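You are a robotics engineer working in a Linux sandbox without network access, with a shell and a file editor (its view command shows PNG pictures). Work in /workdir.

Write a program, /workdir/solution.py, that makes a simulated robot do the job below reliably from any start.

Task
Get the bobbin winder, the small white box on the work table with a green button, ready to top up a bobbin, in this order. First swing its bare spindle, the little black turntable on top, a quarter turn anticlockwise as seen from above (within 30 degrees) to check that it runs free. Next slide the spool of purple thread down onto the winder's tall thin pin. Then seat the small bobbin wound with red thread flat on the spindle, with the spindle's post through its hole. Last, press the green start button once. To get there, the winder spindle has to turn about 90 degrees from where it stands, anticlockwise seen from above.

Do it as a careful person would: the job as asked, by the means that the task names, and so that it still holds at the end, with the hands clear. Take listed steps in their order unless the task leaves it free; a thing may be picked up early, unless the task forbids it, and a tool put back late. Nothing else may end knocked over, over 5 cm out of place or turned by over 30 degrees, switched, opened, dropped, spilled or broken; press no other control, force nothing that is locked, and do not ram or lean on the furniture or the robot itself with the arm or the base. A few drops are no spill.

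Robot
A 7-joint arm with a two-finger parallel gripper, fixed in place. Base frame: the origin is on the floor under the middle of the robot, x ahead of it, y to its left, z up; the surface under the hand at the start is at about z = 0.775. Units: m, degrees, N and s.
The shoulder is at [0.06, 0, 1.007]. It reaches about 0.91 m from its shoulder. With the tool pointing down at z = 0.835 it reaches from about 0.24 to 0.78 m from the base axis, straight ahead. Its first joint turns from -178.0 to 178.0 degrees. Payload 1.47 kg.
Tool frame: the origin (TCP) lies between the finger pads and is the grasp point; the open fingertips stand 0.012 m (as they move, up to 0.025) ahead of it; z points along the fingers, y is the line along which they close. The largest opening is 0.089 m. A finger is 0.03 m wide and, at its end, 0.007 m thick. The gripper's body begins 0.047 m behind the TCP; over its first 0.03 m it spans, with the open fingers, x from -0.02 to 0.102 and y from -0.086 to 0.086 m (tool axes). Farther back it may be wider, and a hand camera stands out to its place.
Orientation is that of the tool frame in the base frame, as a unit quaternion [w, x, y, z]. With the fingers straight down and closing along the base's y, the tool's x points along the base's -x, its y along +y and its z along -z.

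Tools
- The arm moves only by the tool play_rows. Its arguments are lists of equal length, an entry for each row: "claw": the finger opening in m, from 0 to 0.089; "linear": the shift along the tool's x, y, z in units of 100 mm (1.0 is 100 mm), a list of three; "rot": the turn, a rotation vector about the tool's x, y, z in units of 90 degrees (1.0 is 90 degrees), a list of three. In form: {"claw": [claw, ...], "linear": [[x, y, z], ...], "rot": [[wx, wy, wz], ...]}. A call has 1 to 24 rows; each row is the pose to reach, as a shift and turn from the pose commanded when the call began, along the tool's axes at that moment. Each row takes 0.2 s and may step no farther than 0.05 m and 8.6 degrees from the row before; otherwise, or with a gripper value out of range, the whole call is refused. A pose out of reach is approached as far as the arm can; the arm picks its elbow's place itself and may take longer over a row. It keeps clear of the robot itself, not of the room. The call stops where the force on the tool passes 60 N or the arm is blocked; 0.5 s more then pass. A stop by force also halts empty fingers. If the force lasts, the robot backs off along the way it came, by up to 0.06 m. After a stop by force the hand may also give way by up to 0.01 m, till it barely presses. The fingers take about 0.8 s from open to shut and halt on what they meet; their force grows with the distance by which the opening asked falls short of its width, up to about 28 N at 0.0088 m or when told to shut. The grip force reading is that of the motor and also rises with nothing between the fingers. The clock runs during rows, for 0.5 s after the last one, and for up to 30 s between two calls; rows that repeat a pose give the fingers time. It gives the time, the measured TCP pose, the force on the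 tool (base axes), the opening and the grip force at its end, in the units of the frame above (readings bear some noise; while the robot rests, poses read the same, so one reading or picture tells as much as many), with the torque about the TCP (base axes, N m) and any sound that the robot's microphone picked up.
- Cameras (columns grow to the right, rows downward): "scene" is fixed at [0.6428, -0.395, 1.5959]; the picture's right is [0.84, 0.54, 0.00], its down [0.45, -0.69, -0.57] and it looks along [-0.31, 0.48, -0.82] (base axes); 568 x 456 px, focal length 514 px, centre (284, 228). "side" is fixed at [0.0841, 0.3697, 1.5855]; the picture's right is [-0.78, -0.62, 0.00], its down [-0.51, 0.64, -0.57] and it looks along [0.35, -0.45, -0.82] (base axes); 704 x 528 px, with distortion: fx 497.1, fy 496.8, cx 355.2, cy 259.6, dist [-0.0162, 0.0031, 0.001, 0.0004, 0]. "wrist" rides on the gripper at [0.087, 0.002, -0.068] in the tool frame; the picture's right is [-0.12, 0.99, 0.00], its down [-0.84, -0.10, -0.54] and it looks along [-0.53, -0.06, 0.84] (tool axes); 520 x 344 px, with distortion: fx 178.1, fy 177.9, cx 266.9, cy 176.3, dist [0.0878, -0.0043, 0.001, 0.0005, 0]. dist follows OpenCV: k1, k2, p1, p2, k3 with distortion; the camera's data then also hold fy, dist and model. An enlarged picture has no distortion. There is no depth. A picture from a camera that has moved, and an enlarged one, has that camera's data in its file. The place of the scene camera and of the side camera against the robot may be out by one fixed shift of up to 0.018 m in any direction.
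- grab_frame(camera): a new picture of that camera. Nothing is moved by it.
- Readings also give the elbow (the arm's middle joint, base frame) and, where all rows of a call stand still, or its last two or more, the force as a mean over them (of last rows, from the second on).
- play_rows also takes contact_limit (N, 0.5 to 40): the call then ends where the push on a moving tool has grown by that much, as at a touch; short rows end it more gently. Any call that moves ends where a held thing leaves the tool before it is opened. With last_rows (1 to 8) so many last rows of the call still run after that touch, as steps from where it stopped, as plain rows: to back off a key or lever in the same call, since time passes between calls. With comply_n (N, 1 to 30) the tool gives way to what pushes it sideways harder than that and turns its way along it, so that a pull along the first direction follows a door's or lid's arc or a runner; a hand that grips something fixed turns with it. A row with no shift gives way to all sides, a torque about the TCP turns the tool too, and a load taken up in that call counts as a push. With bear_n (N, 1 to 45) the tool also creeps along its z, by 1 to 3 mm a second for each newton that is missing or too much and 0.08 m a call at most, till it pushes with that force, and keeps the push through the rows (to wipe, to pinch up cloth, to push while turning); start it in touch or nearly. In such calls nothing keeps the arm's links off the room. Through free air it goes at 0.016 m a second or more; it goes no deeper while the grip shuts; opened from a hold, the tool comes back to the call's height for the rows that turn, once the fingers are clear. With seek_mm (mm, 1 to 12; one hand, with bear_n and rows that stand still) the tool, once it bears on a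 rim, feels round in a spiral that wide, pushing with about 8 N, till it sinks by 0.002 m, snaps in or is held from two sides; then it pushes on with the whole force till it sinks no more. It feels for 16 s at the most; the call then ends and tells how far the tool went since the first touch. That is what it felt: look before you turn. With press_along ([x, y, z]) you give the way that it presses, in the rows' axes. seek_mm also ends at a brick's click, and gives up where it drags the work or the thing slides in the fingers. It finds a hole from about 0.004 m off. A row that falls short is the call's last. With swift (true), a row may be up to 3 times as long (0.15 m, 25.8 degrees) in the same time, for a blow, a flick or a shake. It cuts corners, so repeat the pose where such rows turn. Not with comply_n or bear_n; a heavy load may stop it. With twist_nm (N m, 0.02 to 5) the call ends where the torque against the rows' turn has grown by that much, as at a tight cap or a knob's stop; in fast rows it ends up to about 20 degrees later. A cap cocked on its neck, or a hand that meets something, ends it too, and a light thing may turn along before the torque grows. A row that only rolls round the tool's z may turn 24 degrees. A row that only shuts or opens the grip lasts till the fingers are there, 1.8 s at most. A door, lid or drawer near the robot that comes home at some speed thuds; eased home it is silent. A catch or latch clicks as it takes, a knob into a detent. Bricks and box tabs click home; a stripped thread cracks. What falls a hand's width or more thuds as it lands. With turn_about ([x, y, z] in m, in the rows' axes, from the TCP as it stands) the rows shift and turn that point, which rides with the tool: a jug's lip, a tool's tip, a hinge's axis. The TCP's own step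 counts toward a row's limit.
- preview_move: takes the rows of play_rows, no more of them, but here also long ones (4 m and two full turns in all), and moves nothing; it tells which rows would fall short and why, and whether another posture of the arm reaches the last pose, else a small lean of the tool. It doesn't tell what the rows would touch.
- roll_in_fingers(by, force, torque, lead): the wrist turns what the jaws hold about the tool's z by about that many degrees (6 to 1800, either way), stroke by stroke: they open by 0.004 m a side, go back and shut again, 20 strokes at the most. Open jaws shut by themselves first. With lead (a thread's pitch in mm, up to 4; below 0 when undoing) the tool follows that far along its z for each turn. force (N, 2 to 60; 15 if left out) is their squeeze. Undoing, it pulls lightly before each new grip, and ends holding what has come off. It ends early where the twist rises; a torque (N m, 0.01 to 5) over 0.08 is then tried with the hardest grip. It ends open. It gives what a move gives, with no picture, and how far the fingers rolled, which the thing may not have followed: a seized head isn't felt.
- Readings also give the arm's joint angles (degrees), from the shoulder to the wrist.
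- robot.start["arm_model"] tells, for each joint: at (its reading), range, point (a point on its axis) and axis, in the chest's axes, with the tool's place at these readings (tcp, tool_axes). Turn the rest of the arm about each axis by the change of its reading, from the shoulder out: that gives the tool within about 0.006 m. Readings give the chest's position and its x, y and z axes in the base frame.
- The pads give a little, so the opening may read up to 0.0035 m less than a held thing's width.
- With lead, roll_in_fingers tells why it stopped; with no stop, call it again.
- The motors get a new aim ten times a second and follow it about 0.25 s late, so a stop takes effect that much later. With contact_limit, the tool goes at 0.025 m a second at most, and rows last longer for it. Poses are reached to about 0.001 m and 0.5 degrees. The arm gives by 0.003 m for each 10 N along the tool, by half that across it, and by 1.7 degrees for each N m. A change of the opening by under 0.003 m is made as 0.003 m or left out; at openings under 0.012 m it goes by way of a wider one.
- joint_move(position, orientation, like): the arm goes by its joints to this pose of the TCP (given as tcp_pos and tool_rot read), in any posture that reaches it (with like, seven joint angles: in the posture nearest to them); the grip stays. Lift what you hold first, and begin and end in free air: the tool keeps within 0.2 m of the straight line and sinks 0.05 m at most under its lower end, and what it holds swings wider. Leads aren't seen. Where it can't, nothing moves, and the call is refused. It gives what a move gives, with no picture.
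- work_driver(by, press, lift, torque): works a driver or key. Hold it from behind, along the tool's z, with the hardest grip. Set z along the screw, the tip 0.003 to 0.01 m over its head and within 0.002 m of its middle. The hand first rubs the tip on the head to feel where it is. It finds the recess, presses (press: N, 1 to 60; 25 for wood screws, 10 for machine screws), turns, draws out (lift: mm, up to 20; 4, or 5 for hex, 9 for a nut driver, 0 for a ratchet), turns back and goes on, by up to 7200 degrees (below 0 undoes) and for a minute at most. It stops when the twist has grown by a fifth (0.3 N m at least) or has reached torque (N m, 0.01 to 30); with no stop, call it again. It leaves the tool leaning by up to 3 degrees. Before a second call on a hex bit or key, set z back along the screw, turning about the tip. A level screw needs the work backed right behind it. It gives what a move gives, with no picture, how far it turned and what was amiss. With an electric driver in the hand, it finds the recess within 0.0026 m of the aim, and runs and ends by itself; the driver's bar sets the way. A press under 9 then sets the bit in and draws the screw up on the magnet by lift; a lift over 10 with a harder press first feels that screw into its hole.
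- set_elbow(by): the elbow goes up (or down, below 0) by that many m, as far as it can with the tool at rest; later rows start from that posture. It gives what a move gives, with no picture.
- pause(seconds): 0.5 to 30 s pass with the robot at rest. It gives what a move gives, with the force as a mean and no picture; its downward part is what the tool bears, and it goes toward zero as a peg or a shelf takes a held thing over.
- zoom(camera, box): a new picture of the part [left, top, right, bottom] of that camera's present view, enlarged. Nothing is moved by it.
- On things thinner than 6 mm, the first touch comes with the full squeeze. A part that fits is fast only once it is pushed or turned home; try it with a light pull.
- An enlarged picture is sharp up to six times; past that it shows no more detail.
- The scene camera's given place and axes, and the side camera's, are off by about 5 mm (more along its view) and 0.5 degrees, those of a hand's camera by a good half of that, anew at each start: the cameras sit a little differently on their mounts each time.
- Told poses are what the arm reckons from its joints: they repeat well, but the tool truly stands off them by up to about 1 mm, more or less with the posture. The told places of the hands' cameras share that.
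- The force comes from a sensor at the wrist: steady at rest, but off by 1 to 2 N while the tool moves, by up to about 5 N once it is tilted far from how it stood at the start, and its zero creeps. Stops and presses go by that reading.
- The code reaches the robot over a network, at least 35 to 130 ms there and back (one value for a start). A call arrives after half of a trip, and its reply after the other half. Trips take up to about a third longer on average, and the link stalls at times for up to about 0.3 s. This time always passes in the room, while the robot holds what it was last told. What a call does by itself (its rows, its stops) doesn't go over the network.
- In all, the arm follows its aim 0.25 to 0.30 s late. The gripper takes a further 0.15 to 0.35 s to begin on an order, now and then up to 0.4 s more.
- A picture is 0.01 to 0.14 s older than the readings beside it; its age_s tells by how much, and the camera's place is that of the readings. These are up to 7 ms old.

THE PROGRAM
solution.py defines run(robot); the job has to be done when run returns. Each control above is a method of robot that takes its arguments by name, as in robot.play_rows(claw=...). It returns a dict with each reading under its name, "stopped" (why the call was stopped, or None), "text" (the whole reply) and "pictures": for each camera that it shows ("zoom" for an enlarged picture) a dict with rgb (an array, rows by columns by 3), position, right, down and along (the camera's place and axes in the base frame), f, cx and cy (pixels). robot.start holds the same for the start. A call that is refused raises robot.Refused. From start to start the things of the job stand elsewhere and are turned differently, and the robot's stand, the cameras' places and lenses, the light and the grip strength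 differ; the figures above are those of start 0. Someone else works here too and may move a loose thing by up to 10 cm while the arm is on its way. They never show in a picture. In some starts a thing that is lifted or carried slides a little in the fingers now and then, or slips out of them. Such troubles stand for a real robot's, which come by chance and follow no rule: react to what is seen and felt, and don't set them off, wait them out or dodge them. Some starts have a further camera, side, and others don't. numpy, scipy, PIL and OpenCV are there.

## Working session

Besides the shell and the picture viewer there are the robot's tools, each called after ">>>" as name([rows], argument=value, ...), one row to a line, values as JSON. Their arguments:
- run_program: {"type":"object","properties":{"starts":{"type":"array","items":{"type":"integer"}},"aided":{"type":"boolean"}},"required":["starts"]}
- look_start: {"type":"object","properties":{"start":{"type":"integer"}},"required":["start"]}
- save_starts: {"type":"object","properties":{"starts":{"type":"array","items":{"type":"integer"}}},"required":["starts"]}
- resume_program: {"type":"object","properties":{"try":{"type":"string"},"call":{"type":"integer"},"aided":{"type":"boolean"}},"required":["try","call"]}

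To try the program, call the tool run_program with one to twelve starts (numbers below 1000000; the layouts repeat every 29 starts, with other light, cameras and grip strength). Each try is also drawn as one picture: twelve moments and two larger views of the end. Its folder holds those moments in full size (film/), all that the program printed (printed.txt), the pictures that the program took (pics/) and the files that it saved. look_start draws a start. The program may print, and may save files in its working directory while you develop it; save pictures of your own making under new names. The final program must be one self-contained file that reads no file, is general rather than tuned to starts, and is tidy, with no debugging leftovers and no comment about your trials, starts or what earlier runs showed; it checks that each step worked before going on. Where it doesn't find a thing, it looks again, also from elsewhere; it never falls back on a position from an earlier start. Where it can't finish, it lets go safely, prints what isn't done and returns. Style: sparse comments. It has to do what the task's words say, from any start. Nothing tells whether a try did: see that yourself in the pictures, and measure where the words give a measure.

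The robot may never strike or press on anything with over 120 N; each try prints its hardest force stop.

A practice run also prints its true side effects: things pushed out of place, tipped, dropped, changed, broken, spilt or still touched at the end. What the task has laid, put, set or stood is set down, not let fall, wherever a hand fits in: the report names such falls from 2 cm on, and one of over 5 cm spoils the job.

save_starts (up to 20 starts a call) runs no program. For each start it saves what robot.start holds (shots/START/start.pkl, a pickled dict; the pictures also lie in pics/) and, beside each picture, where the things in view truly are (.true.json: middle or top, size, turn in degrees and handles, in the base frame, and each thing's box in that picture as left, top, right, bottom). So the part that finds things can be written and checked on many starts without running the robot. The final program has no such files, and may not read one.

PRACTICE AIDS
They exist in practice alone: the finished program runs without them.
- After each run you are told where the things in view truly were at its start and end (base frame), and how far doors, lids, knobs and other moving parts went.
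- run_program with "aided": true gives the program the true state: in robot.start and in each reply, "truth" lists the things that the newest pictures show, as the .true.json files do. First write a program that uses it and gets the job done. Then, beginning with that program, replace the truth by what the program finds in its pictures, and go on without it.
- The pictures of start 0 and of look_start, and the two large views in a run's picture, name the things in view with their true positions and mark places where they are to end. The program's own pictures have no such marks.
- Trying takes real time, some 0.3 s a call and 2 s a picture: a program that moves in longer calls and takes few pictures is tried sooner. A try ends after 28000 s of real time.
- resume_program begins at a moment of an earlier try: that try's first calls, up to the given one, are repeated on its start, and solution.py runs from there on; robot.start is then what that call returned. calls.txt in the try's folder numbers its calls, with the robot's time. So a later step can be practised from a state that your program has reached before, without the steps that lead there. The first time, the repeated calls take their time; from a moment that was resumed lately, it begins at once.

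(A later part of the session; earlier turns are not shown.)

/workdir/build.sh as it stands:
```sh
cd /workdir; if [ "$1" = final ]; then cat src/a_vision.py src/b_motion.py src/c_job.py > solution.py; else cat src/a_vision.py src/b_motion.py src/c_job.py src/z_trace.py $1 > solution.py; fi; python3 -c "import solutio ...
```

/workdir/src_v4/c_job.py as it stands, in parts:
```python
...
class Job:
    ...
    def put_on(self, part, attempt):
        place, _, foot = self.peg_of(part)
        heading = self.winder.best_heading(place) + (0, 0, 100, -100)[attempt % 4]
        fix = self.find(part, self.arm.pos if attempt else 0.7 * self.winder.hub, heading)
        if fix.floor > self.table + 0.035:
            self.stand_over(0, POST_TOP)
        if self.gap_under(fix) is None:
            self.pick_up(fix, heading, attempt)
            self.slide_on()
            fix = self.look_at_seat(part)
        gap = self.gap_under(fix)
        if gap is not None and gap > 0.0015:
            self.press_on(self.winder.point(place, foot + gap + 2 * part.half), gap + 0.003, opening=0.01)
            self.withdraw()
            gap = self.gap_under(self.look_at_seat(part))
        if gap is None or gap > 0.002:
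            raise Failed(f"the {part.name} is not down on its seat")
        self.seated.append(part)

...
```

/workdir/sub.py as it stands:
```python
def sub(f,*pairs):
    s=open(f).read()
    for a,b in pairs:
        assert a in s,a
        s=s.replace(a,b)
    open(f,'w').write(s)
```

```bash
cd /workdir && cat src/a_vision.py
```

```text
"""Ready the bobbin winder: turn its spindle, put on the spool, seat the bobbin, press start."""
import heapq
import itertools
from collections import namedtuple
from contextlib import suppress
from functools import cached_property

import cv2
import numpy as np
from scipy.ndimage import distance_transform_edt
from scipy.optimize import least_squares
from scipy.spatial import cKDTree
from scipy.spatial.transform import Rotation

UP = np.array([0.0, 0.0, 1.0])
norm = np.linalg.norm

# A part has coloured drums and plain flanges (radius, from, to) on one axis, and rings (radius, at) in its end faces.
Part = namedtuple("Part", "name colour least_match radius half drums flanges rings", defaults=((), ()))
SPOOL = Part("purple spool", "purple", 0.34, 0.0152, 0.027, ((0.014, -0.0218, 0.0222), (0.0125, -0.0238, 0.0238)),
             ((0.0145, 0.0238, 0.027), (0.01556, -0.027, -0.0238)), ((0.004, 0.027),))
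BOBBIN = Part("red bobbin", "red", 0.5, 0.0102, 0.0059, ((0.00927, -0.00467, 0.00467),),
              ((0.01015, 0.00467, 0.0059), (0.01015, -0.0059, -0.00467)),
              ((0.00305, 0.0059), (0.00683, 0.0059), (0.00764, 0.0059), (0.00933, 0.00467)))
DISC = Part("spindle", "dark", 0.68, 0.012, 0.0, ((0.01187, -0.002, 0.0),))
BUTTON = Part("start button", "green", 0.55, 0.009, 0.0, ((0.00865, -0.005, 0.0),))

# Heights on the winder count from the top of the spindle's disc.
FOOT, DECK, BUTTON_TOP, POST_TOP, PIN_TOP = -0.0473, -0.0023, 0.003, 0.011, 0.0432
BUTTON_PLACE, PIN_PLACE = -0.027 - 0.045j, -0.095j
PIN_RADIUS = 0.0025
ROUGH_TABLE_HEIGHT = 0.775


class Failed(Exception):
    """A step cannot be done."""


class Hopeless(Failed):
    """Trying again would not help."""


def unit(v):
    return v / np.maximum(norm(v, axis=-1, keepdims=True), 1e-12)


def wrap(degrees):
    return (degrees + 180.0) % 360.0 - 180.0


def bearing(v):
    return np.degrees(np.arctan2(v[1], v[0]))


def towards(degrees):
    return np.array([np.cos(np.radians(degrees)), np.sin(np.radians(degrees)), 0.0])


def apart(a, b):
    """Distance as seen from above."""
    return norm((a - b)[..., :2], axis=-1)


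def frame_about(axis):
    x = unit(np.cross(np.eye(3)[np.argmin(np.abs(axis))], axis))
    return np.stack([x, np.cross(axis, x), axis], axis=1)


# ---------------------------------------------------------------- seeing

class Fix(namedtuple("Fix", "part centre axis view match")):
    """Where one view shows a part."""

    @property
    def tilt(self):
        return np.degrees(np.arccos(min(1.0, abs(self.axis[2]))))

    @property
    def floor(self):
        cos, sin, _ = towards(self.tilt)
        return self.centre[2] - self.part.half * cos - self.part.radius * sin

    def at_height(self, z):
        return self.view.meet(self.view.project(self.centre), z * UP)


class View:
    """A picture without distortion, with the pose of its camera."""

    def __init__(self, picture, cast=0.0):
        self.rgb = np.ascontiguousarray(picture["rgb"])
        self.cast = cast
        self.pos = np.array(picture["position"], float)
        self.rot = np.stack([picture["right"], picture["down"], picture["along"]], axis=1).astype(float)
        self.f = picture["f"]
        self.lens = np.array([[self.f, 0, picture["cx"] - 0.5],
                              [0, picture.get("fy", self.f), picture["cy"] - 0.5], [0, 0, 1]])
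        self.size = self.rgb.shape[1::-1]
        self.dist = np.array(picture.get("dist", np.zeros(5)), float)
        if self.dist.any():
            maps = cv2.initUndistortRectifyMap(self.lens, self.dist, None, self.lens, self.size, cv2.CV_32FC1)
            self.rgb = cv2.remap(np.maximum(self.rgb, 1), *maps, cv2.INTER_LINEAR)
        self.smooth = cv2.GaussianBlur(self.rgb.astype(np.float32), (0, 0), 0.9)

    def remount(self, tool, mount):
        """Shift and turn the camera by mount, given in the tool's axes."""
        self.pos = self.pos + tool @ mount[:3]
        self.rot = Rotation.from_rotvec(tool @ mount[3:]).as_matrix() @ self.rot

    def project(self, points):
        seen = (points - self.pos) @ self.rot @ self.lens.T
        return seen[..., :2] / seen[..., 2:]

    def rays(self, pixels):
        flat = (pixels - self.lens[:2, 2]) / np.diag(self.lens)[:2]
        return np.concatenate([flat, np.ones_like(flat[..., :1])], axis=-1) @ self.rot.T

    def meet(self, pixels, point, normal=UP):
        """Where the pixels' rays meet the plane through point."""
        rays = self.rays(pixels)
        return self.pos + rays * np.expand_dims((point - self.pos) @ normal / (rays @ normal), -1)

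    def scale(self, point):
        """Pixels for each metre at that point."""
        return self.f / ((point - self.pos) @ self.rot[:, 2])

    def sample(self, pixels):
        pixels = pixels.astype(np.float32)
        return cv2.remap(self.smooth, pixels[..., 0], pixels[..., 1], cv2.INTER_LINEAR,
                         borderMode=cv2.BORDER_REPLICATE)

    @cached_property
    def edge_maps(self):
        """For twelve directions and each pixel: the place and strength of the nearest edge that faces that way."""
        levels = np.sqrt(self.smooth + 5)
        slope = np.sqrt(((cv2.Sobel(levels, -1, 1, 0) + 1j * cv2.Sobel(levels, -1, 0, 1)) ** 2).sum(axis=2))
        peak, across = np.abs(slope), unit(np.stack([slope.real, slope.imag], axis=-1))
        grid = np.stack(np.meshgrid(*map(np.arange, self.size)), axis=-1)
        before, after = (cv2.remap(peak, np.float32(grid + side * across), None, cv2.INTER_LINEAR) for side in (-1, 1))
        offset = (after - before) / np.maximum(4 * peak - 2 * before - 2 * after, 1e-6)
        strength = np.minimum(peak / (6 * np.median(peak) + 0.8), 1.0)
        edges = np.float32(np.dstack([grid + across * offset[..., None], strength]))
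        crest = (peak > before) & (peak >= after) & (strength > 0.35)
        masks = [crest & (np.abs(across @ towards(angle)[:2]) > 0.93) for angle in range(0, 180, 15)]
        return np.array([(edges * mask[..., None])[tuple(distance_transform_edt(~mask, None, False, True))]
                         for mask in masks])

    def nearest_edges(self, pixels, across):
        """The way from each pixel to the nearest edge that faces across, and that edge's strength."""
        column, row = np.moveaxis(np.clip(np.round(pixels), 0, np.array(self.size) - 1).astype(int), -1, 0)
        found = self.edge_maps[np.round(bearing(across.T) / 15).astype(int) % 12, row, column]
        return found[..., :2] - pixels, found[..., 2]

    def tint(self, colour, rgb=None):
        """How strongly pixels show the colour; over 1 they count as having it."""
        r, g, b = np.moveaxis(np.log((self.smooth if rgb is None else rgb) + 10.0) - self.cast, -1, 0)
        if colour == "purple":
            return np.minimum.reduce([(r - g) / 0.09, (b - g) / 0.22, (b - r + 0.3) / 0.2])
        if colour == "red":
            return np.minimum((r - g) / 0.38, (r - b) / 0.3)
        if colour == "green":
            return np.minimum((g - r) / 0.18, (g - b) / 0.07)
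        return (np.log(np.median(self.smooth[::4, ::4]) + 10.0) - g - np.abs(g - r)) / 0.7


def colour_cast(picture):
    logs = np.log(picture["rgb"][::3, ::3].reshape(-1, 3) + 10.0)
    light = logs.mean(axis=1, keepdims=True)
    return np.median((logs - light)[light[:, 0] > np.median(light)], axis=0)


def blobs(mask):
    """The pixels of each connected patch."""
    count, labels, stats, _ = cv2.connectedComponentsWithStats(mask.astype(np.uint8))
    for label in range(1, count):
        left, top, width, height, area = stats[label]
        if area > 2:
            yield np.argwhere(labels[top:top + height, left:left + width] == label)[:, ::-1] + [left, top]


def first_drum(part, eye, rays):
    """Which drum or flange each ray meets first (or their count), and how far on; in the part's own axes."""
    a = (rays[:, :2] ** 2).sum(axis=1) + 1e-15
    b = rays[:, :2] @ eye[:2]
    entries = []
    for radius, low, high in part.drums + part.flanges:
        square = b * b - a * (eye[:2] @ eye[:2] - radius ** 2)
        root = np.sqrt(np.abs(square))
        ends = (np.array([[low], [high]]) - eye[2]) / (rays[:, 2] + 1e-15)
        enter, leave = np.maximum((-b - root) / a, ends.min(axis=0)), np.minimum((root - b) / a, ends.max(axis=0))
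        entries.append(np.where((square > 0) & (enter < leave), enter, np.inf))
    entries.append(np.full(len(rays), 1e9))
    return np.argmin(entries, axis=0), np.min(entries, axis=0)


def circle(radius, z, count=64):
    """Points and tangents."""
    ring = np.array([towards(angle) for angle in np.linspace(0, 360, count, endpoint=False)])
    return ring * radius + UP * z, np.cross(UP, ring)


def outline(part, eye):
    """Points, normals and weights of the edges in view, and which of them bound the colour; in the part's axes."""
    lines = []
    for radius, low, high in part.drums + part.flanges:
        heights = np.arange(low + 0.0007, high - 0.0005, 0.0015)[:, None]
        graze = np.degrees(np.arccos(radius / max(radius, norm(eye[:2]))))
        lines += [circle(radius, z) for z in (low, high)]
        lines += [(towards(bearing(eye) + side) * radius + UP * heights, UP + 0 * heights) for side in (-graze, graze)]
    solid = sum(len(line[0]) for line in lines)
    if abs(eye[2]) - part.half > 0.25 * norm(eye[:2]):
        lines += [circle(radius, np.copysign(z, eye[2]), 48) for radius, z in part.rings]
    points, tangents = map(np.concatenate, zip(*lines))
    normals = unit(np.cross(tangents, points - eye))
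    one, other = (first_drum(part, eye, points + normals * step - eye)[0] for step in (1e-4, -1e-4))
    ring = np.arange(len(points)) >= solid
    coloured_sides = np.where(ring, 0, (one < len(part.drums)).astype(int) + (other < len(part.drums)))
    normals[one < len(part.drums)] *= -1
    seen = ring | ((first_drum(part, eye, points - eye)[1] > 1 - 1e-4 / norm(eye)) & (coloured_sides < 2))
    return points[seen], normals[seen], np.where((one == other) & ~ring, 0.3, 1.0)[seen], coloured_sides[seen] == 1


def align(fix, spread):
    """Let many poses round the fix slide onto the picture's edges and take the best; size gives the range."""
    part, centre, axis, view, _ = fix
    frame, scale = frame_about(axis), view.scale(centre)
    points, normals, weights, border = outline(part, (view.pos - centre) @ frame)
    if border.sum() < 10 or not 100 < scale < 40000:
        return None
    points, normals = points @ frame.T, normals @ frame.T
    shifts = (frame_about(unit(centre - view.pos)) * [0.15 * part.radius, 0.15 * part.radius, 0.1 * view.f / scale]).T
    turns = frame.T[:2] * (0.12 if part.half else 0.0)
    pixels = view.project(centre + points)
    *modes, across = ((view.project(centre + points + 1e-4 * motion) - pixels) / 1e-4
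                      for motion in (*shifts, *np.cross(turns[:, None], points), normals))
    modes, across = np.array(modes), unit(across)
    slopes = (modes * across).sum(axis=2)
    poses = np.random.default_rng(0).normal(0, spread, (1 + int(200 * spread), 5))
    poses[0] = 0
    grain = max(0.00022 * scale, 0.7)
    for width in grain * np.geomspace(2 + 3 * spread, 1.5, 7):
        moved = pixels + np.tensordot(poses, modes, 1)
        gaps, strength = view.nearest_edges(moved, across)
        misses = (gaps * across).sum(axis=2)
        squares = 0.8 * misses ** 2 + 0.2 * (gaps ** 2).sum(axis=2)
        weighted = slopes * (weights * strength / (1 + squares / width ** 2) ** 2)[:, None]
        poses += np.linalg.solve(weighted @ slopes.T + np.eye(5), weighted @ misses[..., None])[..., 0]
    inside, outside = (np.clip(view.tint(part.colour, view.sample((moved + side * across)[:, border])), 0, 1)
                       for side in (-2.5 * grain, 2.5 * grain))
    match = strength * np.exp(-0.5 * squares / grain ** 2) @ weights / weights.sum()
    match = 0.75 * match + 0.25 * (inside - outside).mean(axis=1)
    best = poses[match.argmax()]
    return Fix(part, centre + best[:3] @ shifts, unit(axis + np.cross(best[3:] @ turns, axis)), view, match.max())


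def fit_patch(view, part, pixels, middle, axes, normal):
    """The pose in which the part's colour covers these pixels, or None. Of the axes, the first is the likeliest."""
    either_end = axes is None and part.half
    axes = axes or [UP] + [towards(angle) for angle in range(0, 180, 15) if either_end]
    extent = 2.2 * np.hypot(part.radius, part.half) * view.scale(middle)
    steps = np.linspace(-extent, extent, 96)
    grid = np.stack(np.meshgrid(steps, steps), axis=-1).reshape(-1, 2) + pixels.mean(axis=0)
    seen, rays = cKDTree(pixels).query(grid, distance_upper_bound=0.75)[0] < 1, view.rays(grid)

    def draw(fix):
        frame = frame_about(fix.axis)
        return first_drum(part, (view.pos - fix.centre) @ frame, rays @ frame)[0] < len(part.drums)

    def overlap(fix):
        drawn = draw(fix)
        return (drawn & seen).sum() / (1 + drawn.sum() + 2 * (seen & ~drawn).sum())

    def centred(axis):
        fix = Fix(part, middle, axis, view, 0.0)
        for _ in range(3):
            drawn = draw(fix)
            if drawn.any():
                fix = fix._replace(centre=fix.centre + middle - view.meet(grid[drawn].mean(axis=0), middle, normal))
        return fix

    fixes = [centred(axes[0])] + sorted(map(centred, axes[1:]), key=overlap)[-3:]
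    for spread in (1.2, 1.0, 0.6, 0.5, 0.2, 0.0):
        fixes += [fix._replace(axis=-fix.axis) for fix in fixes if either_end and spread in (1.0, 0.5)]
        fixes = sorted(filter(None, (align(fix, spread) for fix in fixes)),
                       key=lambda fix: -fix.match - 0.025 * fix.axis @ axes[0])[:3]
    return next((fix for fix in fixes if fix.match > part.least_match and overlap(fix) > 0.25), None)


def locate(view, part, near, within, axes=None, normal=UP, depth=0.06):
    """Find the part within that distance of near, and about as far away as the plane through near."""
    tint, reach = view.tint(part.colour), within + part.radius + part.half
    for level in (1.0, 0.6, 1.4):
        patches = [(view.meet(pixels.mean(axis=0), near, normal), pixels) for pixels in blobs(tint > level)]
        patches = [(middle, pixels) for middle, pixels in patches
                   if norm(middle - near) < reach and 0.012 < patch_size(view, part, pixels, middle) < 2.6]
        for middle, pixels in sorted(patches, key=lambda patch: (norm(patch[0] - near) + 0.02) / len(patch[1]))[:5]:
            fix = fit_patch(view, part, pixels, middle, axes, normal)
            if fix and abs((fix.centre - near) @ normal) < depth + 0.03 * norm(middle - view.pos):
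                return fix
    return None


def patch_size(view, part, pixels, place):
    return len(pixels) / view.scale(place) ** 2 / (4 * part.radius * (part.half or part.radius))


def likely_places(view, part, height):
    """Lone patches of the part's colour and size in a wide view, the likeliest first."""
    tint = view.tint(part.colour, view.rgb)
    mask = view.tint(part.colour) > 0.6
    places = []
    for pixels in blobs(mask):
        place = view.meet(pixels.mean(axis=0), height * UP)
        if view.scale(place) < 0 or not 0.2 < norm(place[:2]) < 0.95:
            continue
        size = patch_size(view, part, pixels, place)
        left, top = np.maximum(pixels.mean(axis=0) - 0.03 * view.scale(place), 0).astype(int)
        side = int(0.06 * view.scale(place)) + 1
        alone = len(pixels) / max(len(pixels), mask[top:top + side, left:left + side].sum())
        strength = min(1.5, np.percentile(tint[pixels[:, 1], pixels[:, 0]], 80))
        if 0.08 < size < 2.6:
            places.append((alone * strength * min(1.0, size / 0.5, 1.3 / size), place))
    return [place for score, place in sorted(places, key=lambda item: -item[0]) if score > 0.1]


def locate_pin(views, foot):
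    """Where, round foot, the views show both flanks of an upright pin; None if they don't."""
    steps = np.arange(-0.005, 0.0051, 0.0002)
    places = foot + np.stack(np.meshgrid(steps, steps, [0.0]), axis=-1).reshape(-1, 3)
    heights = np.linspace(0.004, PIN_TOP - DECK - 0.003, 40)[:, None] * UP
    flanks = []
    for view, side in itertools.product(views, (-1, 1)):
        out = side * unit(np.cross(UP, foot - view.pos))
        inner, outer = (view.sample(view.project(places[:, None] + heights + out * (PIN_RADIUS + step)))
                        for step in (-0.0004, 0.0003))
        flanks.append(np.minimum(np.abs(np.log((inner + 10) / (outer + 10))).mean(axis=2), 0.15).mean(axis=1))
    contrast = np.exp(np.log(np.array(flanks) + 1e-4).mean(axis=0))
    if contrast.max() < 2.5 * np.median(contrast):
        return None
    return places[contrast > 0.9 * contrast.max()].mean(axis=0)


def solve_mount(fixes, tools, point):
    """How the hand camera sits off its told pose, from views of a point whose height alone is known exactly."""
    def misses(x):
        shift, turn, size, aside = np.split(x, [3, 6, 7])
        out = [shift / 0.003, turn / 0.005, size / 0.02]
        for fix, tool in zip(fixes, tools):
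            sight = Rotation.from_rotvec(tool @ turn).apply(fix.centre - fix.view.pos) * (1 + size)
            miss = fix.view.pos + tool @ shift + sight - point - [*aside, 0.0]
            out.append(miss @ frame_about(unit(sight)) / [0.0002, 0.0002, 0.025 * sight @ sight])
        return np.concatenate(out)

    start = least_squares(misses, np.zeros(9)).x
    return least_squares(misses, start, loss="soft_l1", f_scale=1.5).x[:6]


def sweep_heights(ref, others, table, lowest):
    """Plane-sweep stereo: the points in space that make the edges of the view ref."""
    def warp(image, view, z):
        plane = np.eye(3) + np.outer(ref.pos - view.pos, UP) / (z - ref.pos[2])
        return cv2.warpPerspective(image, view.lens @ view.rot.T @ plane @ ref.rot @ np.linalg.inv(ref.lens),
                                   ref.size, flags=cv2.INTER_LINEAR | cv2.WARP_INVERSE_MAP)

    def levels(view, gain=0.0):
        inside = cv2.erode(view.rgb.max(axis=2), np.ones((7, 7), np.uint8)) > 0
        logs = np.clip(80 * np.log(view.smooth / 20 + 1) + 25 + gain, 1, 255)
        return (logs * (inside | ~view.dist.any())[..., None]).astype(np.uint8)

    base, images = levels(ref), []
    for view in others:
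        laid = warp(levels(view), view, table)
        shared = (laid[..., 0] > 20) & (base[..., 0] > 20)
        images.append(levels(view, np.median(base[shared] - laid[shared].astype(float), axis=0) if shared.any() else 0))
    baseline = np.median([norm(view.pos - ref.pos) for view in others])
    heights = ref.pos[2] - 1 / np.arange(1 / (ref.pos[2] - lowest), 1 / 0.19, 0.8 / (ref.f * baseline))
    slope = cv2.morphologyEx(base, cv2.MORPH_GRADIENT, np.ones((3, 3), np.uint8)).max(axis=2)
    edge = (slope > 6) & (cv2.erode(base[..., 0], np.ones((5, 5), np.uint8), borderValue=0) > 0)
    costs = []
    for z in heights:
        each = [cv2.blur(np.minimum(cv2.transform(cv2.absdiff(warp(image, view, z), base), np.ones((1, 3))), 60) * 4,
                         (5, 5))[edge] for image, view in zip(images, others)]
        costs.append(np.sum(each, axis=0, dtype=np.int16) - np.max(each, axis=0))
    costs = np.array(costs)
    best, least = costs.argmin(axis=0), costs.min(axis=0)
    rival = np.where(np.abs(np.arange(len(heights))[:, None] - best) > 5, costs, 999).min(axis=0)
    sure = (rival > 1.2 * least + 18) & (least < 260) & (best > 0) & (best < len(heights) - 1)
    below, above = (costs[np.clip(best + k, 0, len(costs) - 1), np.arange(len(best))] - least for k in (-1, 1))
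    planes = np.full(edge.shape, -99, np.int16)
    planes[edge] = np.where(sure, np.round(8 * best + 4 * (below - above) / (below + above + 1e-6)), -99)
    cv2.filterSpeckles(planes, -99, 8, 10)
    rays = ref.rays(np.argwhere(planes >= 0)[:, ::-1].astype(float))
    z = np.interp(planes[planes >= 0] / 8, np.arange(len(heights)), heights)
    return ref.pos + rays * ((z - ref.pos[2]) / rays[:, 2])[:, None]


def stereo_points(views, table, lowest):
    """The points on which at least two of the views' sweeps agree."""
    clouds = [sweep_heights(ref, [view for view in views if view is not ref], table, lowest) for ref in views]
    pixel = (views[0].pos[2] - table) / views[0].f * np.array([1.5, 1.5, 4.0])
    trees = [cKDTree(cloud / pixel) for cloud in clouds]
    points = np.concatenate(clouds)
    votes = sum(np.isfinite(tree.query(points / pixel, distance_upper_bound=1.0)[0]).astype(int) for tree in trees)
    return points[votes >= 3]


class Eyes:
    """The robot's cameras."""

    def __init__(self, robot, arm):
        self.robot, self.arm = robot, arm
        self.first = {name: View(picture, colour_cast(picture)) for name, picture in robot.start["pictures"].items()}
        self.names = sorted(self.first, key=lambda name: name == "wrist")
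        self.first_tool = arm.pos, arm.rot
        self.lens_place = (self.first["wrist"].pos - arm.pos) @ arm.rot
        self.mount = np.zeros(6)

    def view(self, camera, picture):
        view = View(picture, self.first[camera].cast)
        if camera == "wrist":
            view.remount(self.arm.rot, self.mount)
        return view

    def whole(self, camera="wrist"):
        return self.view(camera, self.robot.grab_frame(camera=camera)["pictures"][camera])

    def close_up(self, point, radius, camera="wrist"):
        """An enlarged view of that much round the point, or None if it is out of the picture."""
        first = self.first[camera]
        if camera == "wrist":
            point = self.first_tool[0] + self.first_tool[1] @ ((point - self.arm.pos) @ self.arm.rot)
        seen = (point - first.pos) @ first.rot
        if seen[2] < 0.45 * norm(seen):
            return None
        middle = cv2.projectPoints(seen[None], np.zeros(3), np.zeros(3), first.lens, first.dist)[0].ravel()
        if (middle < 0).any() or (middle > first.size).any():
            return None
        half = np.array(first.size) * np.clip(radius * first.f / seen[2] / first.size[1], 1 / 12, 0.45)
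        middle = np.clip(middle, half, first.size - half)
        box = [int(round(edge)) for edge in (*(middle - half), *(middle + half))]
        return self.view(camera, self.robot.zoom(camera=camera, box=box)["pictures"]["zoom"])

    def look_for(self, part, near, within, camera="wrist", **options):
        view = self.close_up(near, within + 1.6 * np.hypot(part.radius, part.half), camera)
        return view and locate(view, part, near, within, **options)

    def look_again(self, part, centre, axes):
        """Find a part that should be just there, about along one of the axes."""
        sight = self.arm.pos + self.arm.rot @ self.lens_place - centre
        return self.look_for(part, centre, 0.008, axes=axes, normal=unit(sight), depth=0.02)
```

```bash
cd /workdir && cat src/z_trace.py; cat tv.sh; cat show2.py; cat sub.py
```

```text
# ---- development tracing (not part of the final program)
import pickle, time, traceback, sys
np.set_printoptions(suppress=True, linewidth=220, precision=1)
_T = {'depth': 0, 'job': None, 'truth': {}, 'n': 0, 'calls': 0, 'log': [], 'draw': {}, 'lines': [], 'cases': [], 'views': {}}


def _fmt(v):
    if isinstance(v, Fix):
        name = {'purple': 'thread spool', 'red': 'wound bobbin', 'dark': 'winder bobbin seat'}.get(v.part.colour)
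        t = _T['truth'].get(name)
        err = f" err{(v.centre - t.get('centre', t.get('top'))) * 1000}" if t else ''
        return f"Fix({v.part.colour} {v.centre * 1000} tilt {v.tilt * np.sign(v.axis[2]):.1f} m{v.match:.2f} #{getattr(v.view, 'n', '')}{err})"
    if isinstance(v, Part): return v.colour
    if isinstance(v, Pose): return f"Pose({v.pos * 1000} h{v.heading:.0f} l{v.lean:.1f})"
    if isinstance(v, Held): return f"Held({np.round(v.centre * 1000, 2).tolist()} {v.lean:.1f})"
    if isinstance(v, Option): return f"Opt({v.cost:.2f} {_fmt(v.poses[0])} w{v.opening * 1000:.0f})"
    if isinstance(v, View): return f"#{getattr(v, 'n', '')}"
    if isinstance(v, np.ndarray): return str(v * 1000) if v.size < 8 else f"arr{v.shape}"
    if isinstance(v, float): return f"{v:.4g}"
    if isinstance(v, complex): return f"{v:.4f}"
    if isinstance(v, (list, tuple)): return '[' + ', '.join(map(_fmt, v)) + ']' if len(v) < 5 else f"list{len(v)}"
    if isinstance(v, (Room, Job, Arm, Eyes, dict)): return ''
    return str(v)


def _say(*a):
    _T['lines'].append(f"{_T['calls']:4d} " + ' ' * _T['depth'] + ' '.join(map(str, a)))


_print = print


def print(*a):
    _print(*a); _T['lines'].append(' '.join(map(str, a)))


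def _trace(owner, name, enter=False, extra=None):
    old = owner[name] if isinstance(owner, dict) else getattr(owner, name, None)
    if old is None: return

    def new(*a, **k):
        args = ' '.join(filter(None, map(_fmt, a))); t = time.process_time()
        if enter: _say('>', name, args)
        _T['depth'] += 1
        try:
            r = old(*a, **k)
        finally:
            _T['depth'] -= 1
        t = time.process_time() - t
        if not enter or r is not None or extra:
            _say('<' if enter else '-', name, '' if enter else args, '=', _fmt(r), extra(r, *a) if extra else '', f"({t:.0f}s)" if t > 2 else '')
        return r
    owner.__setitem__(name, new) if isinstance(owner, dict) else setattr(owner, name, new)


def _drawn(r, view, *a):
    if r and hasattr(view, 'n'):
        im = _T['draw'][view.n]; fr = frame_about(r.axis); P = outline(r.part, (view.pos - r.centre) @ fr)[0]
        for u in view.project(P @ fr.T + r.centre)[::2]: cv2.circle(im, (int(u[0] * 16), int(u[1] * 16)), 8, (0, 255, 255), -1, cv2.LINE_AA, 4)
    return ''


for _n in 'find_winder survey stand_over calibrate measure_pin turn_spindle inspect find pick_up slide_on line_up press_on put_on press_start recover look_at_seat push_down set_aside set_down'.split():
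    _trace(Job, _n, True)
_trace(Job, 'go_to_best', extra=lambda r, s, o, room: f"clear {min(room.clearance(p, r.opening, s.arm.held) for p in r.poses):.2f} j{np.round(s.arm.reply['joint angles']).astype(int)} t{s.arm.reply['time']}")
_trace(Job, 'see_winder', extra=lambda r, s, *a: r and f"{np.round(s.winder.hub * 1000, 2).tolist()} {abs(s.winder.turn):.4f} {np.angle(s.winder.turn, deg=True):.2f} pin {s.pin_place:.4f}")
_trace(Job, 'look_at_held', extra=lambda r, s: _fmt(s.arm.held))
_trace(Arm, 'in_hand_', extra=lambda r, s, f: f"y {((f.centre - s.pos) @ s.rot)[1] * 1000:.2f}")
_trace(Arm, 'settle', extra=lambda r, s, p, o, *a: np.round((p - s.pos - s.rot @ o) * 1000, 2).tolist())
_old_locate = locate


def locate(view, part, near, within, axes=None, **k):
    r = _old_locate(view, part, near, within, axes, **k); _, n, cam, pic, cast, mount, pos, rot = _T['views'][view.n]
    t = _T['truth'].get({'purple': 'thread spool', 'red': 'wound bobbin', 'dark': 'winder bobbin seat'}.get(part.colour))
    _T['cases'].append(dict(n=n, colour=part.colour, near=near, within=within, kw=dict(k, axes=axes), old=r and r.centre, held='depth' in k, cam=cam, pic=pic, cast=cast,
                            mount=mount, pos=pos, rot=rot, truth=t and np.array(t.get('centre', t.get('top')))))
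    return r


_trace(globals(), 'locate', extra=_drawn)
_trace(globals(), 'locate_pin'); _trace(globals(), 'solve_mount')
_old_route, _old_view, _old_shift, _old_survey = Room.route, Eyes.view, Arm.shift, Job.survey


def _route(s, *a):
    t = time.process_time(); r = _old_route(s, *a)
    if not r or len(r) > 1: _say('- route', _fmt(a[0]), _fmt(r), f"{time.process_time() - t:.1f}s")
    return r


def _view(s, camera, picture):
    v = _old_view(s, camera, picture); _T['n'] += 1; v.n = _T['n']; _T['draw'][v.n] = v.rgb[:, :, ::-1].copy()
    _T['log'].append(('view', v.n, camera, dict(picture, rgb=cv2.imencode('.png', picture['rgb'])[1]), v.cast, s.mount, s.arm.pos, s.arm.rot))
    _T['views'][v.n] = _T['log'][-1]
    return v


def _shift(s, *a):
    _old_shift(s, *a)
    if sys._getframe(1).f_code.co_name in ('push_down', 'grip', 'relax'):
        _say('.', f"{a[0][2] * 1000:.1f}", s.pos * 1000, np.array(s.reply.get('mean force', s.reply['wrist_force'])), s.width, s.reply.get('heard', ''))


def _survey(s, point):
    r = _old_survey(s, point); _T['log'].append(('cloud', _T['calls'], point, s.table, s.points.astype(np.float32))); return r


Room.route, Eyes.view, Arm.shift, Job.survey = _route, _view, _shift, _survey


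class _Robot:
    def __init__(s, r): s.r, s.start, s.Refused = r, r.start, r.Refused

    def __getattr__(s, name):
        def call(**k):
            _T['calls'] += 1; d = getattr(s.r, name)(**k); seen = {}
            for t in d.get('truth') or []:
                if t['name'] != 'thread spool' or abs(max(t.get('size', [0])) - .054) < .01: seen.setdefault(t['name'], t)
            _T['truth'].update(seen)
            now = (_T['truth'].get('winder spindle', {}).get('now', 0), _T['truth'].get('winder bobbin seat', {}).get('yaw'))
            if now != _T.get('now') and now[1] is not None: _T['now'] = now; _say('~ spindle', *now, 'bobbin', _T['truth'].get('wound bobbin', {}).get('yaw'), d.get('moment'))
            if d.get('stopped') or d.get('heard'): _say('!', name, d.get('stopped'), d.get('heard'), d.get('tcp_pos'), d.get('wrist_force'))
            if name == 'preview_move' and 'short' in d['text']: _say('!', d['text'][:150])
            if 'tcp_pos' in d: _T['log'].append(('arm', _T['calls'], {x: d[x] for x in d if x not in ('pictures', 'text', 'truth')}))
            return d
        return call


_old_run = run


def run(robot):
    try:
        _old_run(_Robot(robot))
    except Exception:
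        traceback.print_exc(file=sys.stdout)
    _T['log'].append(('start', robot.start))
    pickle.dump(_T['log'], open('log.pkl', 'wb'))
    pickle.dump({n: cv2.imencode('.jpg', im)[1] for n, im in _T['draw'].items()}, open('drawn.pkl', 'wb'))
    pickle.dump(_T['cases'], open('cases.pkl', 'wb'))
    print('END calls', _T['calls'], 'pictures', _T['n'])
    open('trace.txt', 'w').write('\n'.join(_T['lines']))
# condensed trace: tv.sh RUN FROM TO
sed -n "${2:-1},${3:-\$}p" /workdir/runs/$1/trace.txt | cut -c1-200 | grep -v "in_hand\|green\| \. [-0-9]\|route\|< inspect\|< find\|> inspect\|> find\|survey\|stand_over\|go_to_best\|settle\|dark\|< look_at_seat\|< push_down" | sed 's/ \+/ /g; s/list[0-9]* //; s/Fix(\(purple\|red\) /(/'
import sys,pickle,cv2
from mont import mont
ims=[]
for a in sys.argv[1:]:
    if 'start' in a: D=pickle.load(open(f'/workdir/runs/{a}/drawn.pkl','rb')); r=a.split('start')[1]; continue
    for n in range(int(a.split('-')[0]),int(a.split('-')[-1])+1):
        im=cv2.imdecode(D[n],1); cv2.putText(im,f'{r}:{n}',(5,30),0,1,(0,0,255),2); ims.append(im)
c=2 if len(ims)<5 else 3 if len(ims)<13 else 4 if len(ims)<21 else 6
mont(ims,'/workdir/pics/m.png',c,1560//c,1032//c)
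def sub(f,*pairs):
    s=open(f).read()
    for a,b in pairs:
        assert a in s,a
        s=s.replace(a,b)
    open(f,'w').write(s)
```

```bash
cd /workdir && python3 - <<'E'
from sub import sub
sub('src/c_job.py',("if gap is None or gap > 0.002:","if gap is None or gap > 0.0025:"))
E
bash build.sh final; awk 'length>120' solution.py; python3 -m pyflakes solution.py 2>&1 | head; grep -n "open(\|truth\|pickle" solution.py
```

```text
1283 solution.py
python3.13: No module named pyflakes
```

>>> run_program(starts=[15,16,17,18,19,20,21])

```text
start 15: the program ran to its end; ended at 419 s after 271 calls; force stops 0; side effects: none; picture: runs/028_start15/film.png
truly, at the start (base frame, m): winder spindle middle [0.535, 0.382, 0.8], turned to -0.0 degrees (shut 0.0, open 360.0); thread spool middle [0.166, 0.264, 0.78], turned 8.0 degrees; winder spool pin top [0.594, 0.308, 0.798], turned -141.0 degrees; wound bobbin middle [0.442, 0.434, 0.759], turned 30.0 degrees; winder bobbin seat top [0.535, 0.382, 0.8], turned -141.0 degrees; winder start button middle [0.542, 0.33, 0.8], slid to -0.0 (shut 0.0, open 0.003); snap press lever middle [0.378, 0.528, 0.982], turned to -0.0 degrees (shut 0.0, open 50.0); snap stud middle [0.166, 0.611, 0.759], turned -118.0 degrees; snap stud middle [0.195, 0.596, 0.759], turned -118.0 degrees; stud dish middle [0.188, 0.618, 0.759], turned -118.0 degrees; snap stud middle [0.181, 0.641, 0.759], turned -118.0 degrees; thread spool middle [0.274, 0.57, 0.78], turned -112.0 degrees; snap stud middle [0.21, 0.625, 0.759], turned -118.0 degrees; press ram middle [0.405, 0.527, 0.874], slid to -0.0 (shut 0.0, open 0.024); thread spool middle [0.307, 0.616, 0.78], turned -150.0 degrees; clear bobbin middle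 [0.261, 0.72, 0.763], turned -141.0 degrees
truly, at the end (base frame, m): winder spindle middle [0.535, 0.382, 0.8], turned to 91.2 degrees (shut 0.0, open 360.0); thread spool middle [0.595, 0.308, 0.825], turned -16.0 degrees; winder spool pin top [0.594, 0.308, 0.798], turned -141.0 degrees; wound bobbin middle [0.535, 0.381, 0.806], turned 20.0 degrees; winder bobbin seat top [0.535, 0.382, 0.8], turned -141.0 degrees; winder start button middle [0.542, 0.33, 0.8], slid to -0.0 (shut 0.0, open 0.003); snap press lever middle [0.378, 0.528, 0.982], turned to -0.0 degrees (shut 0.0, open 50.0); press ram middle [0.405, 0.527, 0.874], slid to -0.0 (shut 0.0, open 0.024); thread spool middle [0.42, 0.373, 0.78], turned 78.0 degrees; lid middle [0.471, -0.035, 0.869], turned -167.0 degrees
truly, parts that move: winder spindle turns from 0 (shut) to 360 (open) degrees: -0 at the start, -0 to 91.2 on the way, 91.2 at the end; winder start button slides from 0 (shut) to 3 (open) mm: -0 at the start, -0 to 3 on the way, -0 at the end; snap press lever turns from 0 (shut) to 50 (open) degrees: -0 at the start, -0 to -0 on the way, -0 at the end; press ram slides from 0 (shut) to 24 (open) mm: -0 at the start, -0 to -0 on the way, -0 at the end
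The winder is ready and started.

start 16: the program ran to its end; ended at 502 s after 332 calls; force stops 0; side effects: none; picture: runs/028_start16/film.png
truly, at the start (base frame, m): winder spindle middle [0.512, 0.5, 0.79], turned to -0.0 degrees (shut 0.0, open 360.0); thread spool middle [0.394, 0.275, 0.77], turned 29.0 degrees; winder spool pin top [0.584, 0.437, 0.788], turned -131.0 degrees; wound bobbin middle [0.011, 0.504, 0.749], turned -21.0 degrees; winder bobbin seat top [0.512, 0.5, 0.79], turned -131.0 degrees; winder start button middle [0.528, 0.45, 0.79], slid to -0.0 (shut 0.0, open 0.003); lid middle [0.462, 0.097, 0.859], turned -172.0 degrees; bead jar middle [0.462, 0.097, 0.816], turned -172.0 degrees; bobbin winder plug middle [0.633, 0.249, 0.808], turned 139.0 degrees; thread spool middle [0.401, 0.47, 0.77], turned 88.0 degrees; snap press lever middle [0.332, 0.616, 0.972], turned to -0.0 degrees (shut 0.0, open 50.0); bobbin winder middle [0.546, 0.47, 0.788], turned -131.0 degrees; press ram middle [0.358, 0.62, 0.864], slid to -0.0 (shut 0.0, open 0.024); bobbin winder cord middle [0.689, 0.365, 0.784]
truly, at the end (base frame, m): winder spindle middle [0.512, 0.5, 0.79], turned to 90.4 degrees (shut 0.0, open 360.0); thread spool middle [0.585, 0.438, 0.815], turned 24.0 degrees; winder spool pin top [0.584, 0.437, 0.788], turned -131.0 degrees; wound bobbin middle [0.513, 0.5, 0.796], turned -25.0 degrees; winder bobbin seat top [0.512, 0.5, 0.79], turned -131.0 degrees; winder start button middle [0.529, 0.45, 0.79], slid to -0.0 (shut 0.0, open 0.003); snap press lever middle [0.332, 0.616, 0.972], turned to -0.0 degrees (shut 0.0, open 50.0); lid middle [0.462, 0.097, 0.859], turned -172.0 degrees
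truly, parts that move: winder spindle turns from 0 (shut) to 360 (open) degrees: -0 at the start, -0 to 91 on the way, 90.4 at the end; winder start button slides from 0 (shut) to 3 (open) mm: -0 at the start, -0 to 3 on the way, -0 at the end; snap press lever turns from 0 (shut) to 50 (open) degrees: -0 at the start, -0 to -0 on the way, -0 at the end; press ram slides from 0 (shut) to 24 (open) mm: -0 at the start, -0 to -0 on the way, -0 at the end; sewing machine presser foot slides from 0 (shut) to 18 (open) mm: 0.3 at the start, 0.3 to 0.3 on the way, 0.3 at the end
Trying to seat the bobbin: the fingers missed the red bobbin.
The winder is ready and started.

start 17: the program ran to its end; ended at 428 s after 275 calls; force stops 0; side effects: none; picture: runs/028_start17/film.png
truly, at the start (base frame, m): winder spindle middle [0.517, 0.431, 0.8], turned to -0.0 degrees (shut 0.0, open 360.0); thread spool middle [0.449, 0.202, 0.78], turned 146.0 degrees; winder spool pin top [0.578, 0.358, 0.798], turned -140.0 degrees; wound bobbin middle [0.145, 0.531, 0.759], turned 21.0 degrees; winder bobbin seat top [0.517, 0.431, 0.8], turned -140.0 degrees; winder start button middle [0.525, 0.38, 0.8], slid to -0.0 (shut 0.0, open 0.003); snap press lever middle [0.359, 0.576, 0.982], turned to -0.0 degrees (shut 0.0, open 50.0); press ram middle [0.385, 0.575, 0.874], slid to -0.0 (shut 0.0, open 0.024); thread spool middle [0.403, 0.421, 0.78], turned 78.0 degrees; thread spool middle [0.254, 0.616, 0.78], turned -111.0 degrees; bobbin winder middle [0.546, 0.397, 0.798], turned -140.0 degrees; thread spool middle [0.287, 0.663, 0.78], turned -149.0 degrees; lid middle [0.417, 0.029, 0.869], turned -109.0 degrees; thread spool middle [0.339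, 0.686, 0.78], turned 44.0 degrees
truly, at the end (base frame, m): winder spindle middle [0.517, 0.431, 0.8], turned to 90.0 degrees (shut 0.0, open 360.0); thread spool middle [0.578, 0.358, 0.825], turned 159.0 degrees; winder spool pin top [0.578, 0.358, 0.798], turned -140.0 degrees; wound bobbin middle [0.517, 0.431, 0.806], turned 13.0 degrees; winder bobbin seat top [0.517, 0.431, 0.8], turned -140.0 degrees; winder start button middle [0.525, 0.379, 0.8], slid to -0.0 (shut 0.0, open 0.003); snap press lever middle [0.359, 0.576, 0.982], turned to -0.0 degrees (shut 0.0, open 50.0); lid middle [0.417, 0.029, 0.869], turned -109.0 degrees; bobbin winder plug middle [0.595, 0.165, 0.818], turned 130.0 degrees; press ram middle [0.385, 0.575, 0.874], slid to -0.0 (shut 0.0, open 0.024); thread spool middle [0.403, 0.421, 0.78], turned 78.0 degrees
truly, parts that move: winder spindle turns from 0 (shut) to 360 (open) degrees: -0 at the start, -0.1 to 90.2 on the way, 90 at the end; winder start button slides from 0 (shut) to 3 (open) mm: -0 at the start, -0 to 3 on the way, -0 at the end; snap press lever turns from 0 (shut) to 50 (open) degrees: -0 at the start, -0 to -0 on the way, -0 at the end; press ram slides from 0 (shut) to 24 (open) mm: -0 at the start, -0 to -0 on the way, -0 at the end
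The winder is ready and started.

start 18: the program ran to its end; ended at 1230 s after 647 calls; force stops 0; side effects: none; picture: runs/028_start18/film.png
truly, at the start (base frame, m): winder spindle middle [0.594, 0.363, 0.798], turned to -0.0 degrees (shut 0.0, open 360.0); thread spool middle [0.514, 0.416, 0.777], turned 97.0 degrees; winder spool pin top [0.653, 0.289, 0.795], turned -141.0 degrees; wound bobbin middle [0.324, 0.463, 0.756], turned -64.0 degrees; winder bobbin seat top [0.594, 0.363, 0.797], turned -141.0 degrees; winder start button middle [0.601, 0.311, 0.798], slid to -0.0 (shut 0.0, open 0.003); snap press lever middle [0.438, 0.51, 0.979], turned to -0.0 degrees (shut 0.0, open 50.0); press ram middle [0.464, 0.509, 0.872], slid to -0.0 (shut 0.0, open 0.024); thread spool middle [0.334, 0.553, 0.777], turned -112.0 degrees; thread spool middle [0.479, 0.355, 0.777], turned 77.0 degrees; thread spool middle [0.368, 0.599, 0.777], turned -150.0 degrees; snap stud middle [0.239, 0.581, 0.756], turned -102.0 degrees; snap stud middle [0.206, 0.588, 0.756], turned -102.0 degrees; stud dish middle [0.226, 0.601, 0.756], turned -102.0 degrees; snap stud middle [0.246, 0.614, 0.756], turned -102.0 degrees; thread spool middle [0.42, 0.621, 0.777], turned 43.0 degrees
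truly, at the end (base frame, m): winder spindle middle [0.593, 0.363, 0.798], turned to 89.9 degrees (shut 0.0, open 360.0); thread spool middle [0.514, 0.416, 0.777], turned 97.0 degrees; winder spool pin top [0.653, 0.289, 0.795], turned -141.0 degrees; wound bobbin middle [0.324, 0.463, 0.756], turned -64.0 degrees; winder bobbin seat top [0.593, 0.363, 0.797], turned -141.0 degrees; winder start button middle [0.6, 0.311, 0.798], slid to -0.0 (shut 0.0, open 0.003); snap press lever middle [0.438, 0.51, 0.979], turned to -0.0 degrees (shut 0.0, open 50.0); press ram middle [0.464, 0.509, 0.872], slid to -0.0 (shut 0.0, open 0.024); thread spool middle [0.479, 0.355, 0.777], turned 77.0 degrees; lid middle [0.527, 0.035, 0.866], turned 165.0 degrees
truly, parts that move: winder spindle turns from 0 (shut) to 360 (open) degrees: -0 at the start, -0 to 89.9 on the way, 89.9 at the end; winder start button slides from 0 (shut) to 3 (open) mm: -0 at the start, -0 to -0 on the way, -0 at the end; snap press lever turns from 0 (shut) to 50 (open) degrees: -0 at the start, -0 to -0 on the way, -0 at the end; press ram slides from 0 (shut) to 24 (open) mm: -0 at the start, -0 to -0 on the way, -0 at the end
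Trying to slide the spool onto the pin: the purple spool is no longer where it was.
Trying to slide the spool onto the pin: the purple spool is no longer where it was.
Trying to slide the spool onto the pin: the purple spool is no longer where it was.
Trying to slide the spool onto the pin: the purple spool is no longer where it was.
Trying to slide the spool onto the pin: the purple spool is no longer where it was.
Trying to slide the spool onto the pin: the purple spool is no longer where it was.
Trying to slide the spool onto the pin: the purple spool is no longer where it was.
Trying to slide the spool onto the pin: the purple spool is no longer where it was.
Trying to slide the spool onto the pin: the purple spool is no longer where it was.
Trying to slide the spool onto the pin: the purple spool is no longer where it was.
Trying to slide the spool onto the pin: the purple spool is no longer where it was.
Trying to slide the spool onto the pin: the purple spool is no longer where it was.
Not done: slide the spool onto the pin, seat the bobbin, press the start button.

start 19: the program ran to its end; ended at 427 s after 281 calls; force stops 0; side effects: none; picture: runs/028_start19/film.png
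truly, at the start (base frame, m): winder spindle middle [0.531, 0.454, 0.786], turned to -0.0 degrees (shut 0.0, open 360.0); thread spool middle [0.365, 0.366, 0.765], turned -84.0 degrees; winder spool pin top [0.6, 0.389, 0.783], turned -133.0 degrees; wound bobbin middle [0.046, 0.591, 0.744], turned 76.0 degrees; winder bobbin seat top [0.531, 0.454, 0.785], turned -133.0 degrees; winder start button middle [0.545, 0.403, 0.786], slid to -0.0 (shut 0.0, open 0.003); snap press lever middle [0.355, 0.577, 0.968], turned to -0.0 degrees (shut 0.0, open 50.0); press ram middle [0.382, 0.58, 0.86], slid to -0.0 (shut 0.0, open 0.024); thread spool middle [0.247, 0.605, 0.765], turned -104.0 degrees; thread spool middle [0.418, 0.429, 0.765], turned 85.0 degrees; snap stud middle [0.171, 0.62, 0.745], turned -77.0 degrees; thread spool middle [0.273, 0.655, 0.765], turned -142.0 degrees; snap stud middle [0.136, 0.611, 0.745], turned -77.0 degrees; stud dish middle [0.15, 0.633, 0.745], turned -77.0 degrees; snap stud middle [0.163, 0.654, 0.745], turned -77.0 degrees; snap stud middle [0.128, 0.646, 0.745], turned -77.0 degrees
truly, at the end (base frame, m): winder spindle middle [0.531, 0.454, 0.786], turned to 90.3 degrees (shut 0.0, open 360.0); thread spool middle [0.6, 0.389, 0.81], turned -134.0 degrees; winder spool pin top [0.6, 0.389, 0.783], turned -133.0 degrees; wound bobbin middle [0.531, 0.454, 0.791], turned 48.0 degrees; winder bobbin seat top [0.531, 0.454, 0.785], turned -133.0 degrees; winder start button middle [0.545, 0.404, 0.786], slid to -0.0 (shut 0.0, open 0.003); snap press lever middle [0.355, 0.577, 0.968], turned to -0.0 degrees (shut 0.0, open 50.0); lid middle [0.503, 0.112, 0.854], turned -127.0 degrees; bead jar middle [0.503, 0.112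, 0.812], turned -127.0 degrees; press ram middle [0.382, 0.58, 0.86], slid to -0.0 (shut 0.0, open 0.024)
truly, parts that move: winder spindle turns from 0 (shut) to 360 (open) degrees: -0 at the start, -0 to 90.5 on the way, 90.3 at the end; winder start button slides from 0 (shut) to 3 (open) mm: -0 at the start, -0 to 3 on the way, -0 at the end; snap press lever turns from 0 (shut) to 50 (open) degrees: -0 at the start, -0 to -0 on the way, -0 at the end; press ram slides from 0 (shut) to 24 (open) mm: -0 at the start, -0 to -0 on the way, -0 at the end
The winder is ready and started.

start 20: the program ran to its end; ended at 520 s after 334 calls; force stops 0; side effects: none; picture: runs/028_start20/film.png
truly, at the start (base frame, m): winder spindle middle [0.546, 0.484, 0.794], turned to -0.0 degrees (shut 0.0, open 360.0); thread spool middle [0.488, 0.275, 0.774], turned 176.0 degrees; winder spool pin top [0.609, 0.413, 0.792], turned -138.0 degrees; wound bobbin middle [0.055, 0.542, 0.753], turned 63.0 degrees; winder bobbin seat top [0.546, 0.484, 0.794], turned -138.0 degrees; winder start button middle [0.556, 0.433, 0.795], slid to -0.0 (shut 0.0, open 0.003); lid middle [0.52, 0.124, 0.863], turned -94.0 degrees; bead jar middle [0.52, 0.124, 0.821], turned -94.0 degrees; bobbin winder plug middle [0.633, 0.221, 0.812], turned 132.0 degrees; cream hoop middle [0.676, 0.045, 0.784], turned -96.0 degrees
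truly, at the end (base frame, m): winder spindle middle [0.545, 0.484, 0.794], turned to 89.4 degrees (shut 0.0, open 360.0); thread spool middle [0.61, 0.414, 0.819], turned 175.0 degrees; winder spool pin top [0.609, 0.413, 0.792], turned -138.0 degrees; wound bobbin middle [0.545, 0.484, 0.8], turned 27.0 degrees; winder bobbin seat top [0.545, 0.484, 0.794], turned -138.0 degrees; winder start button middle [0.555, 0.432, 0.795], slid to -0.0 (shut 0.0, open 0.003); snap press lever middle [0.382, 0.623, 0.976], turned to -0.0 degrees (shut 0.0, open 50.0); lid middle [0.52, 0.124, 0.863], turned -94.0 degrees; bead jar middle [0.52, 0.124, 0.821], turned -94.0 degrees
truly, parts that move: winder spindle turns from 0 (shut) to 360 (open) degrees: -0 at the start, -0 to 90.1 on the way, 89.4 at the end; winder start button slides from 0 (shut) to 3 (open) mm: -0 at the start, -0 to 3 on the way, -0 at the end; snap press lever turns from 0 (shut) to 50 (open) degrees: -0 at the start, -0 to -0 on the way, -0 at the end; press ram slides from 0 (shut) to 24 (open) mm: -0 at the start, -0 to -0 on the way, -0 at the end
Trying to seat the bobbin: the red bobbin slipped out of the fingers.
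The winder is ready and started.

start 21: the program ran to its end; ended at 823 s after 476 calls; force stops 0; side effects: none; picture: runs/028_start21/film.png
truly, at the start (base frame, m): winder spindle middle [0.435, 0.506, 0.788], turned to -0.0 degrees (shut 0.0, open 360.0); thread spool middle [0.352, 0.427, 0.768], turned 163.0 degrees; winder spool pin top [0.51, 0.447, 0.786], turned -128.0 degrees; wound bobbin middle [0.015, 0.653, 0.747], turned -67.0 degrees; winder bobbin seat top [0.435, 0.506, 0.788], turned -128.0 degrees; winder start button middle [0.454, 0.457, 0.788], slid to -0.0 (shut 0.0, open 0.003); bobbin winder plug middle [0.567, 0.262, 0.806], turned 142.0 degrees; snap press lever middle [0.25, 0.614, 0.97], turned to -0.0 degrees (shut 0.0, open 50.0); thread spool middle [0.325, 0.472, 0.768], turned 90.0 degrees; bobbin winder middle [0.47, 0.478, 0.786], turned -128.0 degrees; lid middle [0.453, 0.087, 0.857], turned -84.0 degrees; bobbin winder cord middle [0.618, 0.38, 0.782]; press ram middle [0.276, 0.619, 0.862], slid to -0.0 (shut 0.0, open 0.024); bead jar middle [0.453, 0.087, 0.814], turned -84.0 degrees; bead dish middle [0.741, 0.323, 0.786], turned -106.0 degrees
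truly, at the end (base frame, m): winder spindle middle [0.435, 0.506, 0.788], turned to 90.9 degrees (shut 0.0, open 360.0); thread spool middle [0.511, 0.447, 0.813], turned 151.0 degrees; winder spool pin top [0.51, 0.447, 0.786], turned -128.0 degrees; wound bobbin middle [0.435, 0.506, 0.794], turned -7.0 degrees; winder bobbin seat top [0.435, 0.506, 0.788], turned -128.0 degrees; winder start button middle [0.454, 0.457, 0.788], slid to -0.0 (shut 0.0, open 0.003); snap press lever middle [0.25, 0.614, 0.97], turned to -0.0 degrees (shut 0.0, open 50.0); lid middle [0.453, 0.087, 0.857], turned -84.0 degrees; press ram middle [0.276, 0.619, 0.862], slid to -0.0 (shut 0.0, open 0.024)
truly, parts that move: winder spindle turns from 0 (shut) to 360 (open) degrees: -0 at the start, -0 to 90.9 on the way, 90.9 at the end; winder start button slides from 0 (shut) to 3 (open) mm: -0 at the start, -0 to 3 on the way, -0 at the end; snap press lever turns from 0 (shut) to 50 (open) degrees: -0 at the start, -0 to -0 on the way, -0 at the end; press ram slides from 0 (shut) to 24 (open) mm: -0 at the start, -0 to -0 on the way, -0 at the end; sewing machine foot lever turns from 0 (shut) to 55 (open) degrees: 0.8 at the start, 0.8 to 0.8 on the way, 0.8 at the end; sewing machine presser foot slides from 0 (shut) to 18 (open) mm: 0.3 at the start, 0.3 to 0.3 on the way, 0.3 at the end
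Trying to slide the spool onto the pin: the purple spool is no longer where it was.
Trying to slide the spool onto the pin: the purple spool is no longer where it was.
Trying to slide the spool onto the pin: the purple spool is no longer where it was.
Trying to slide the spool onto the pin: the purple spool is no longer where it was.
The winder is ready and started.
```

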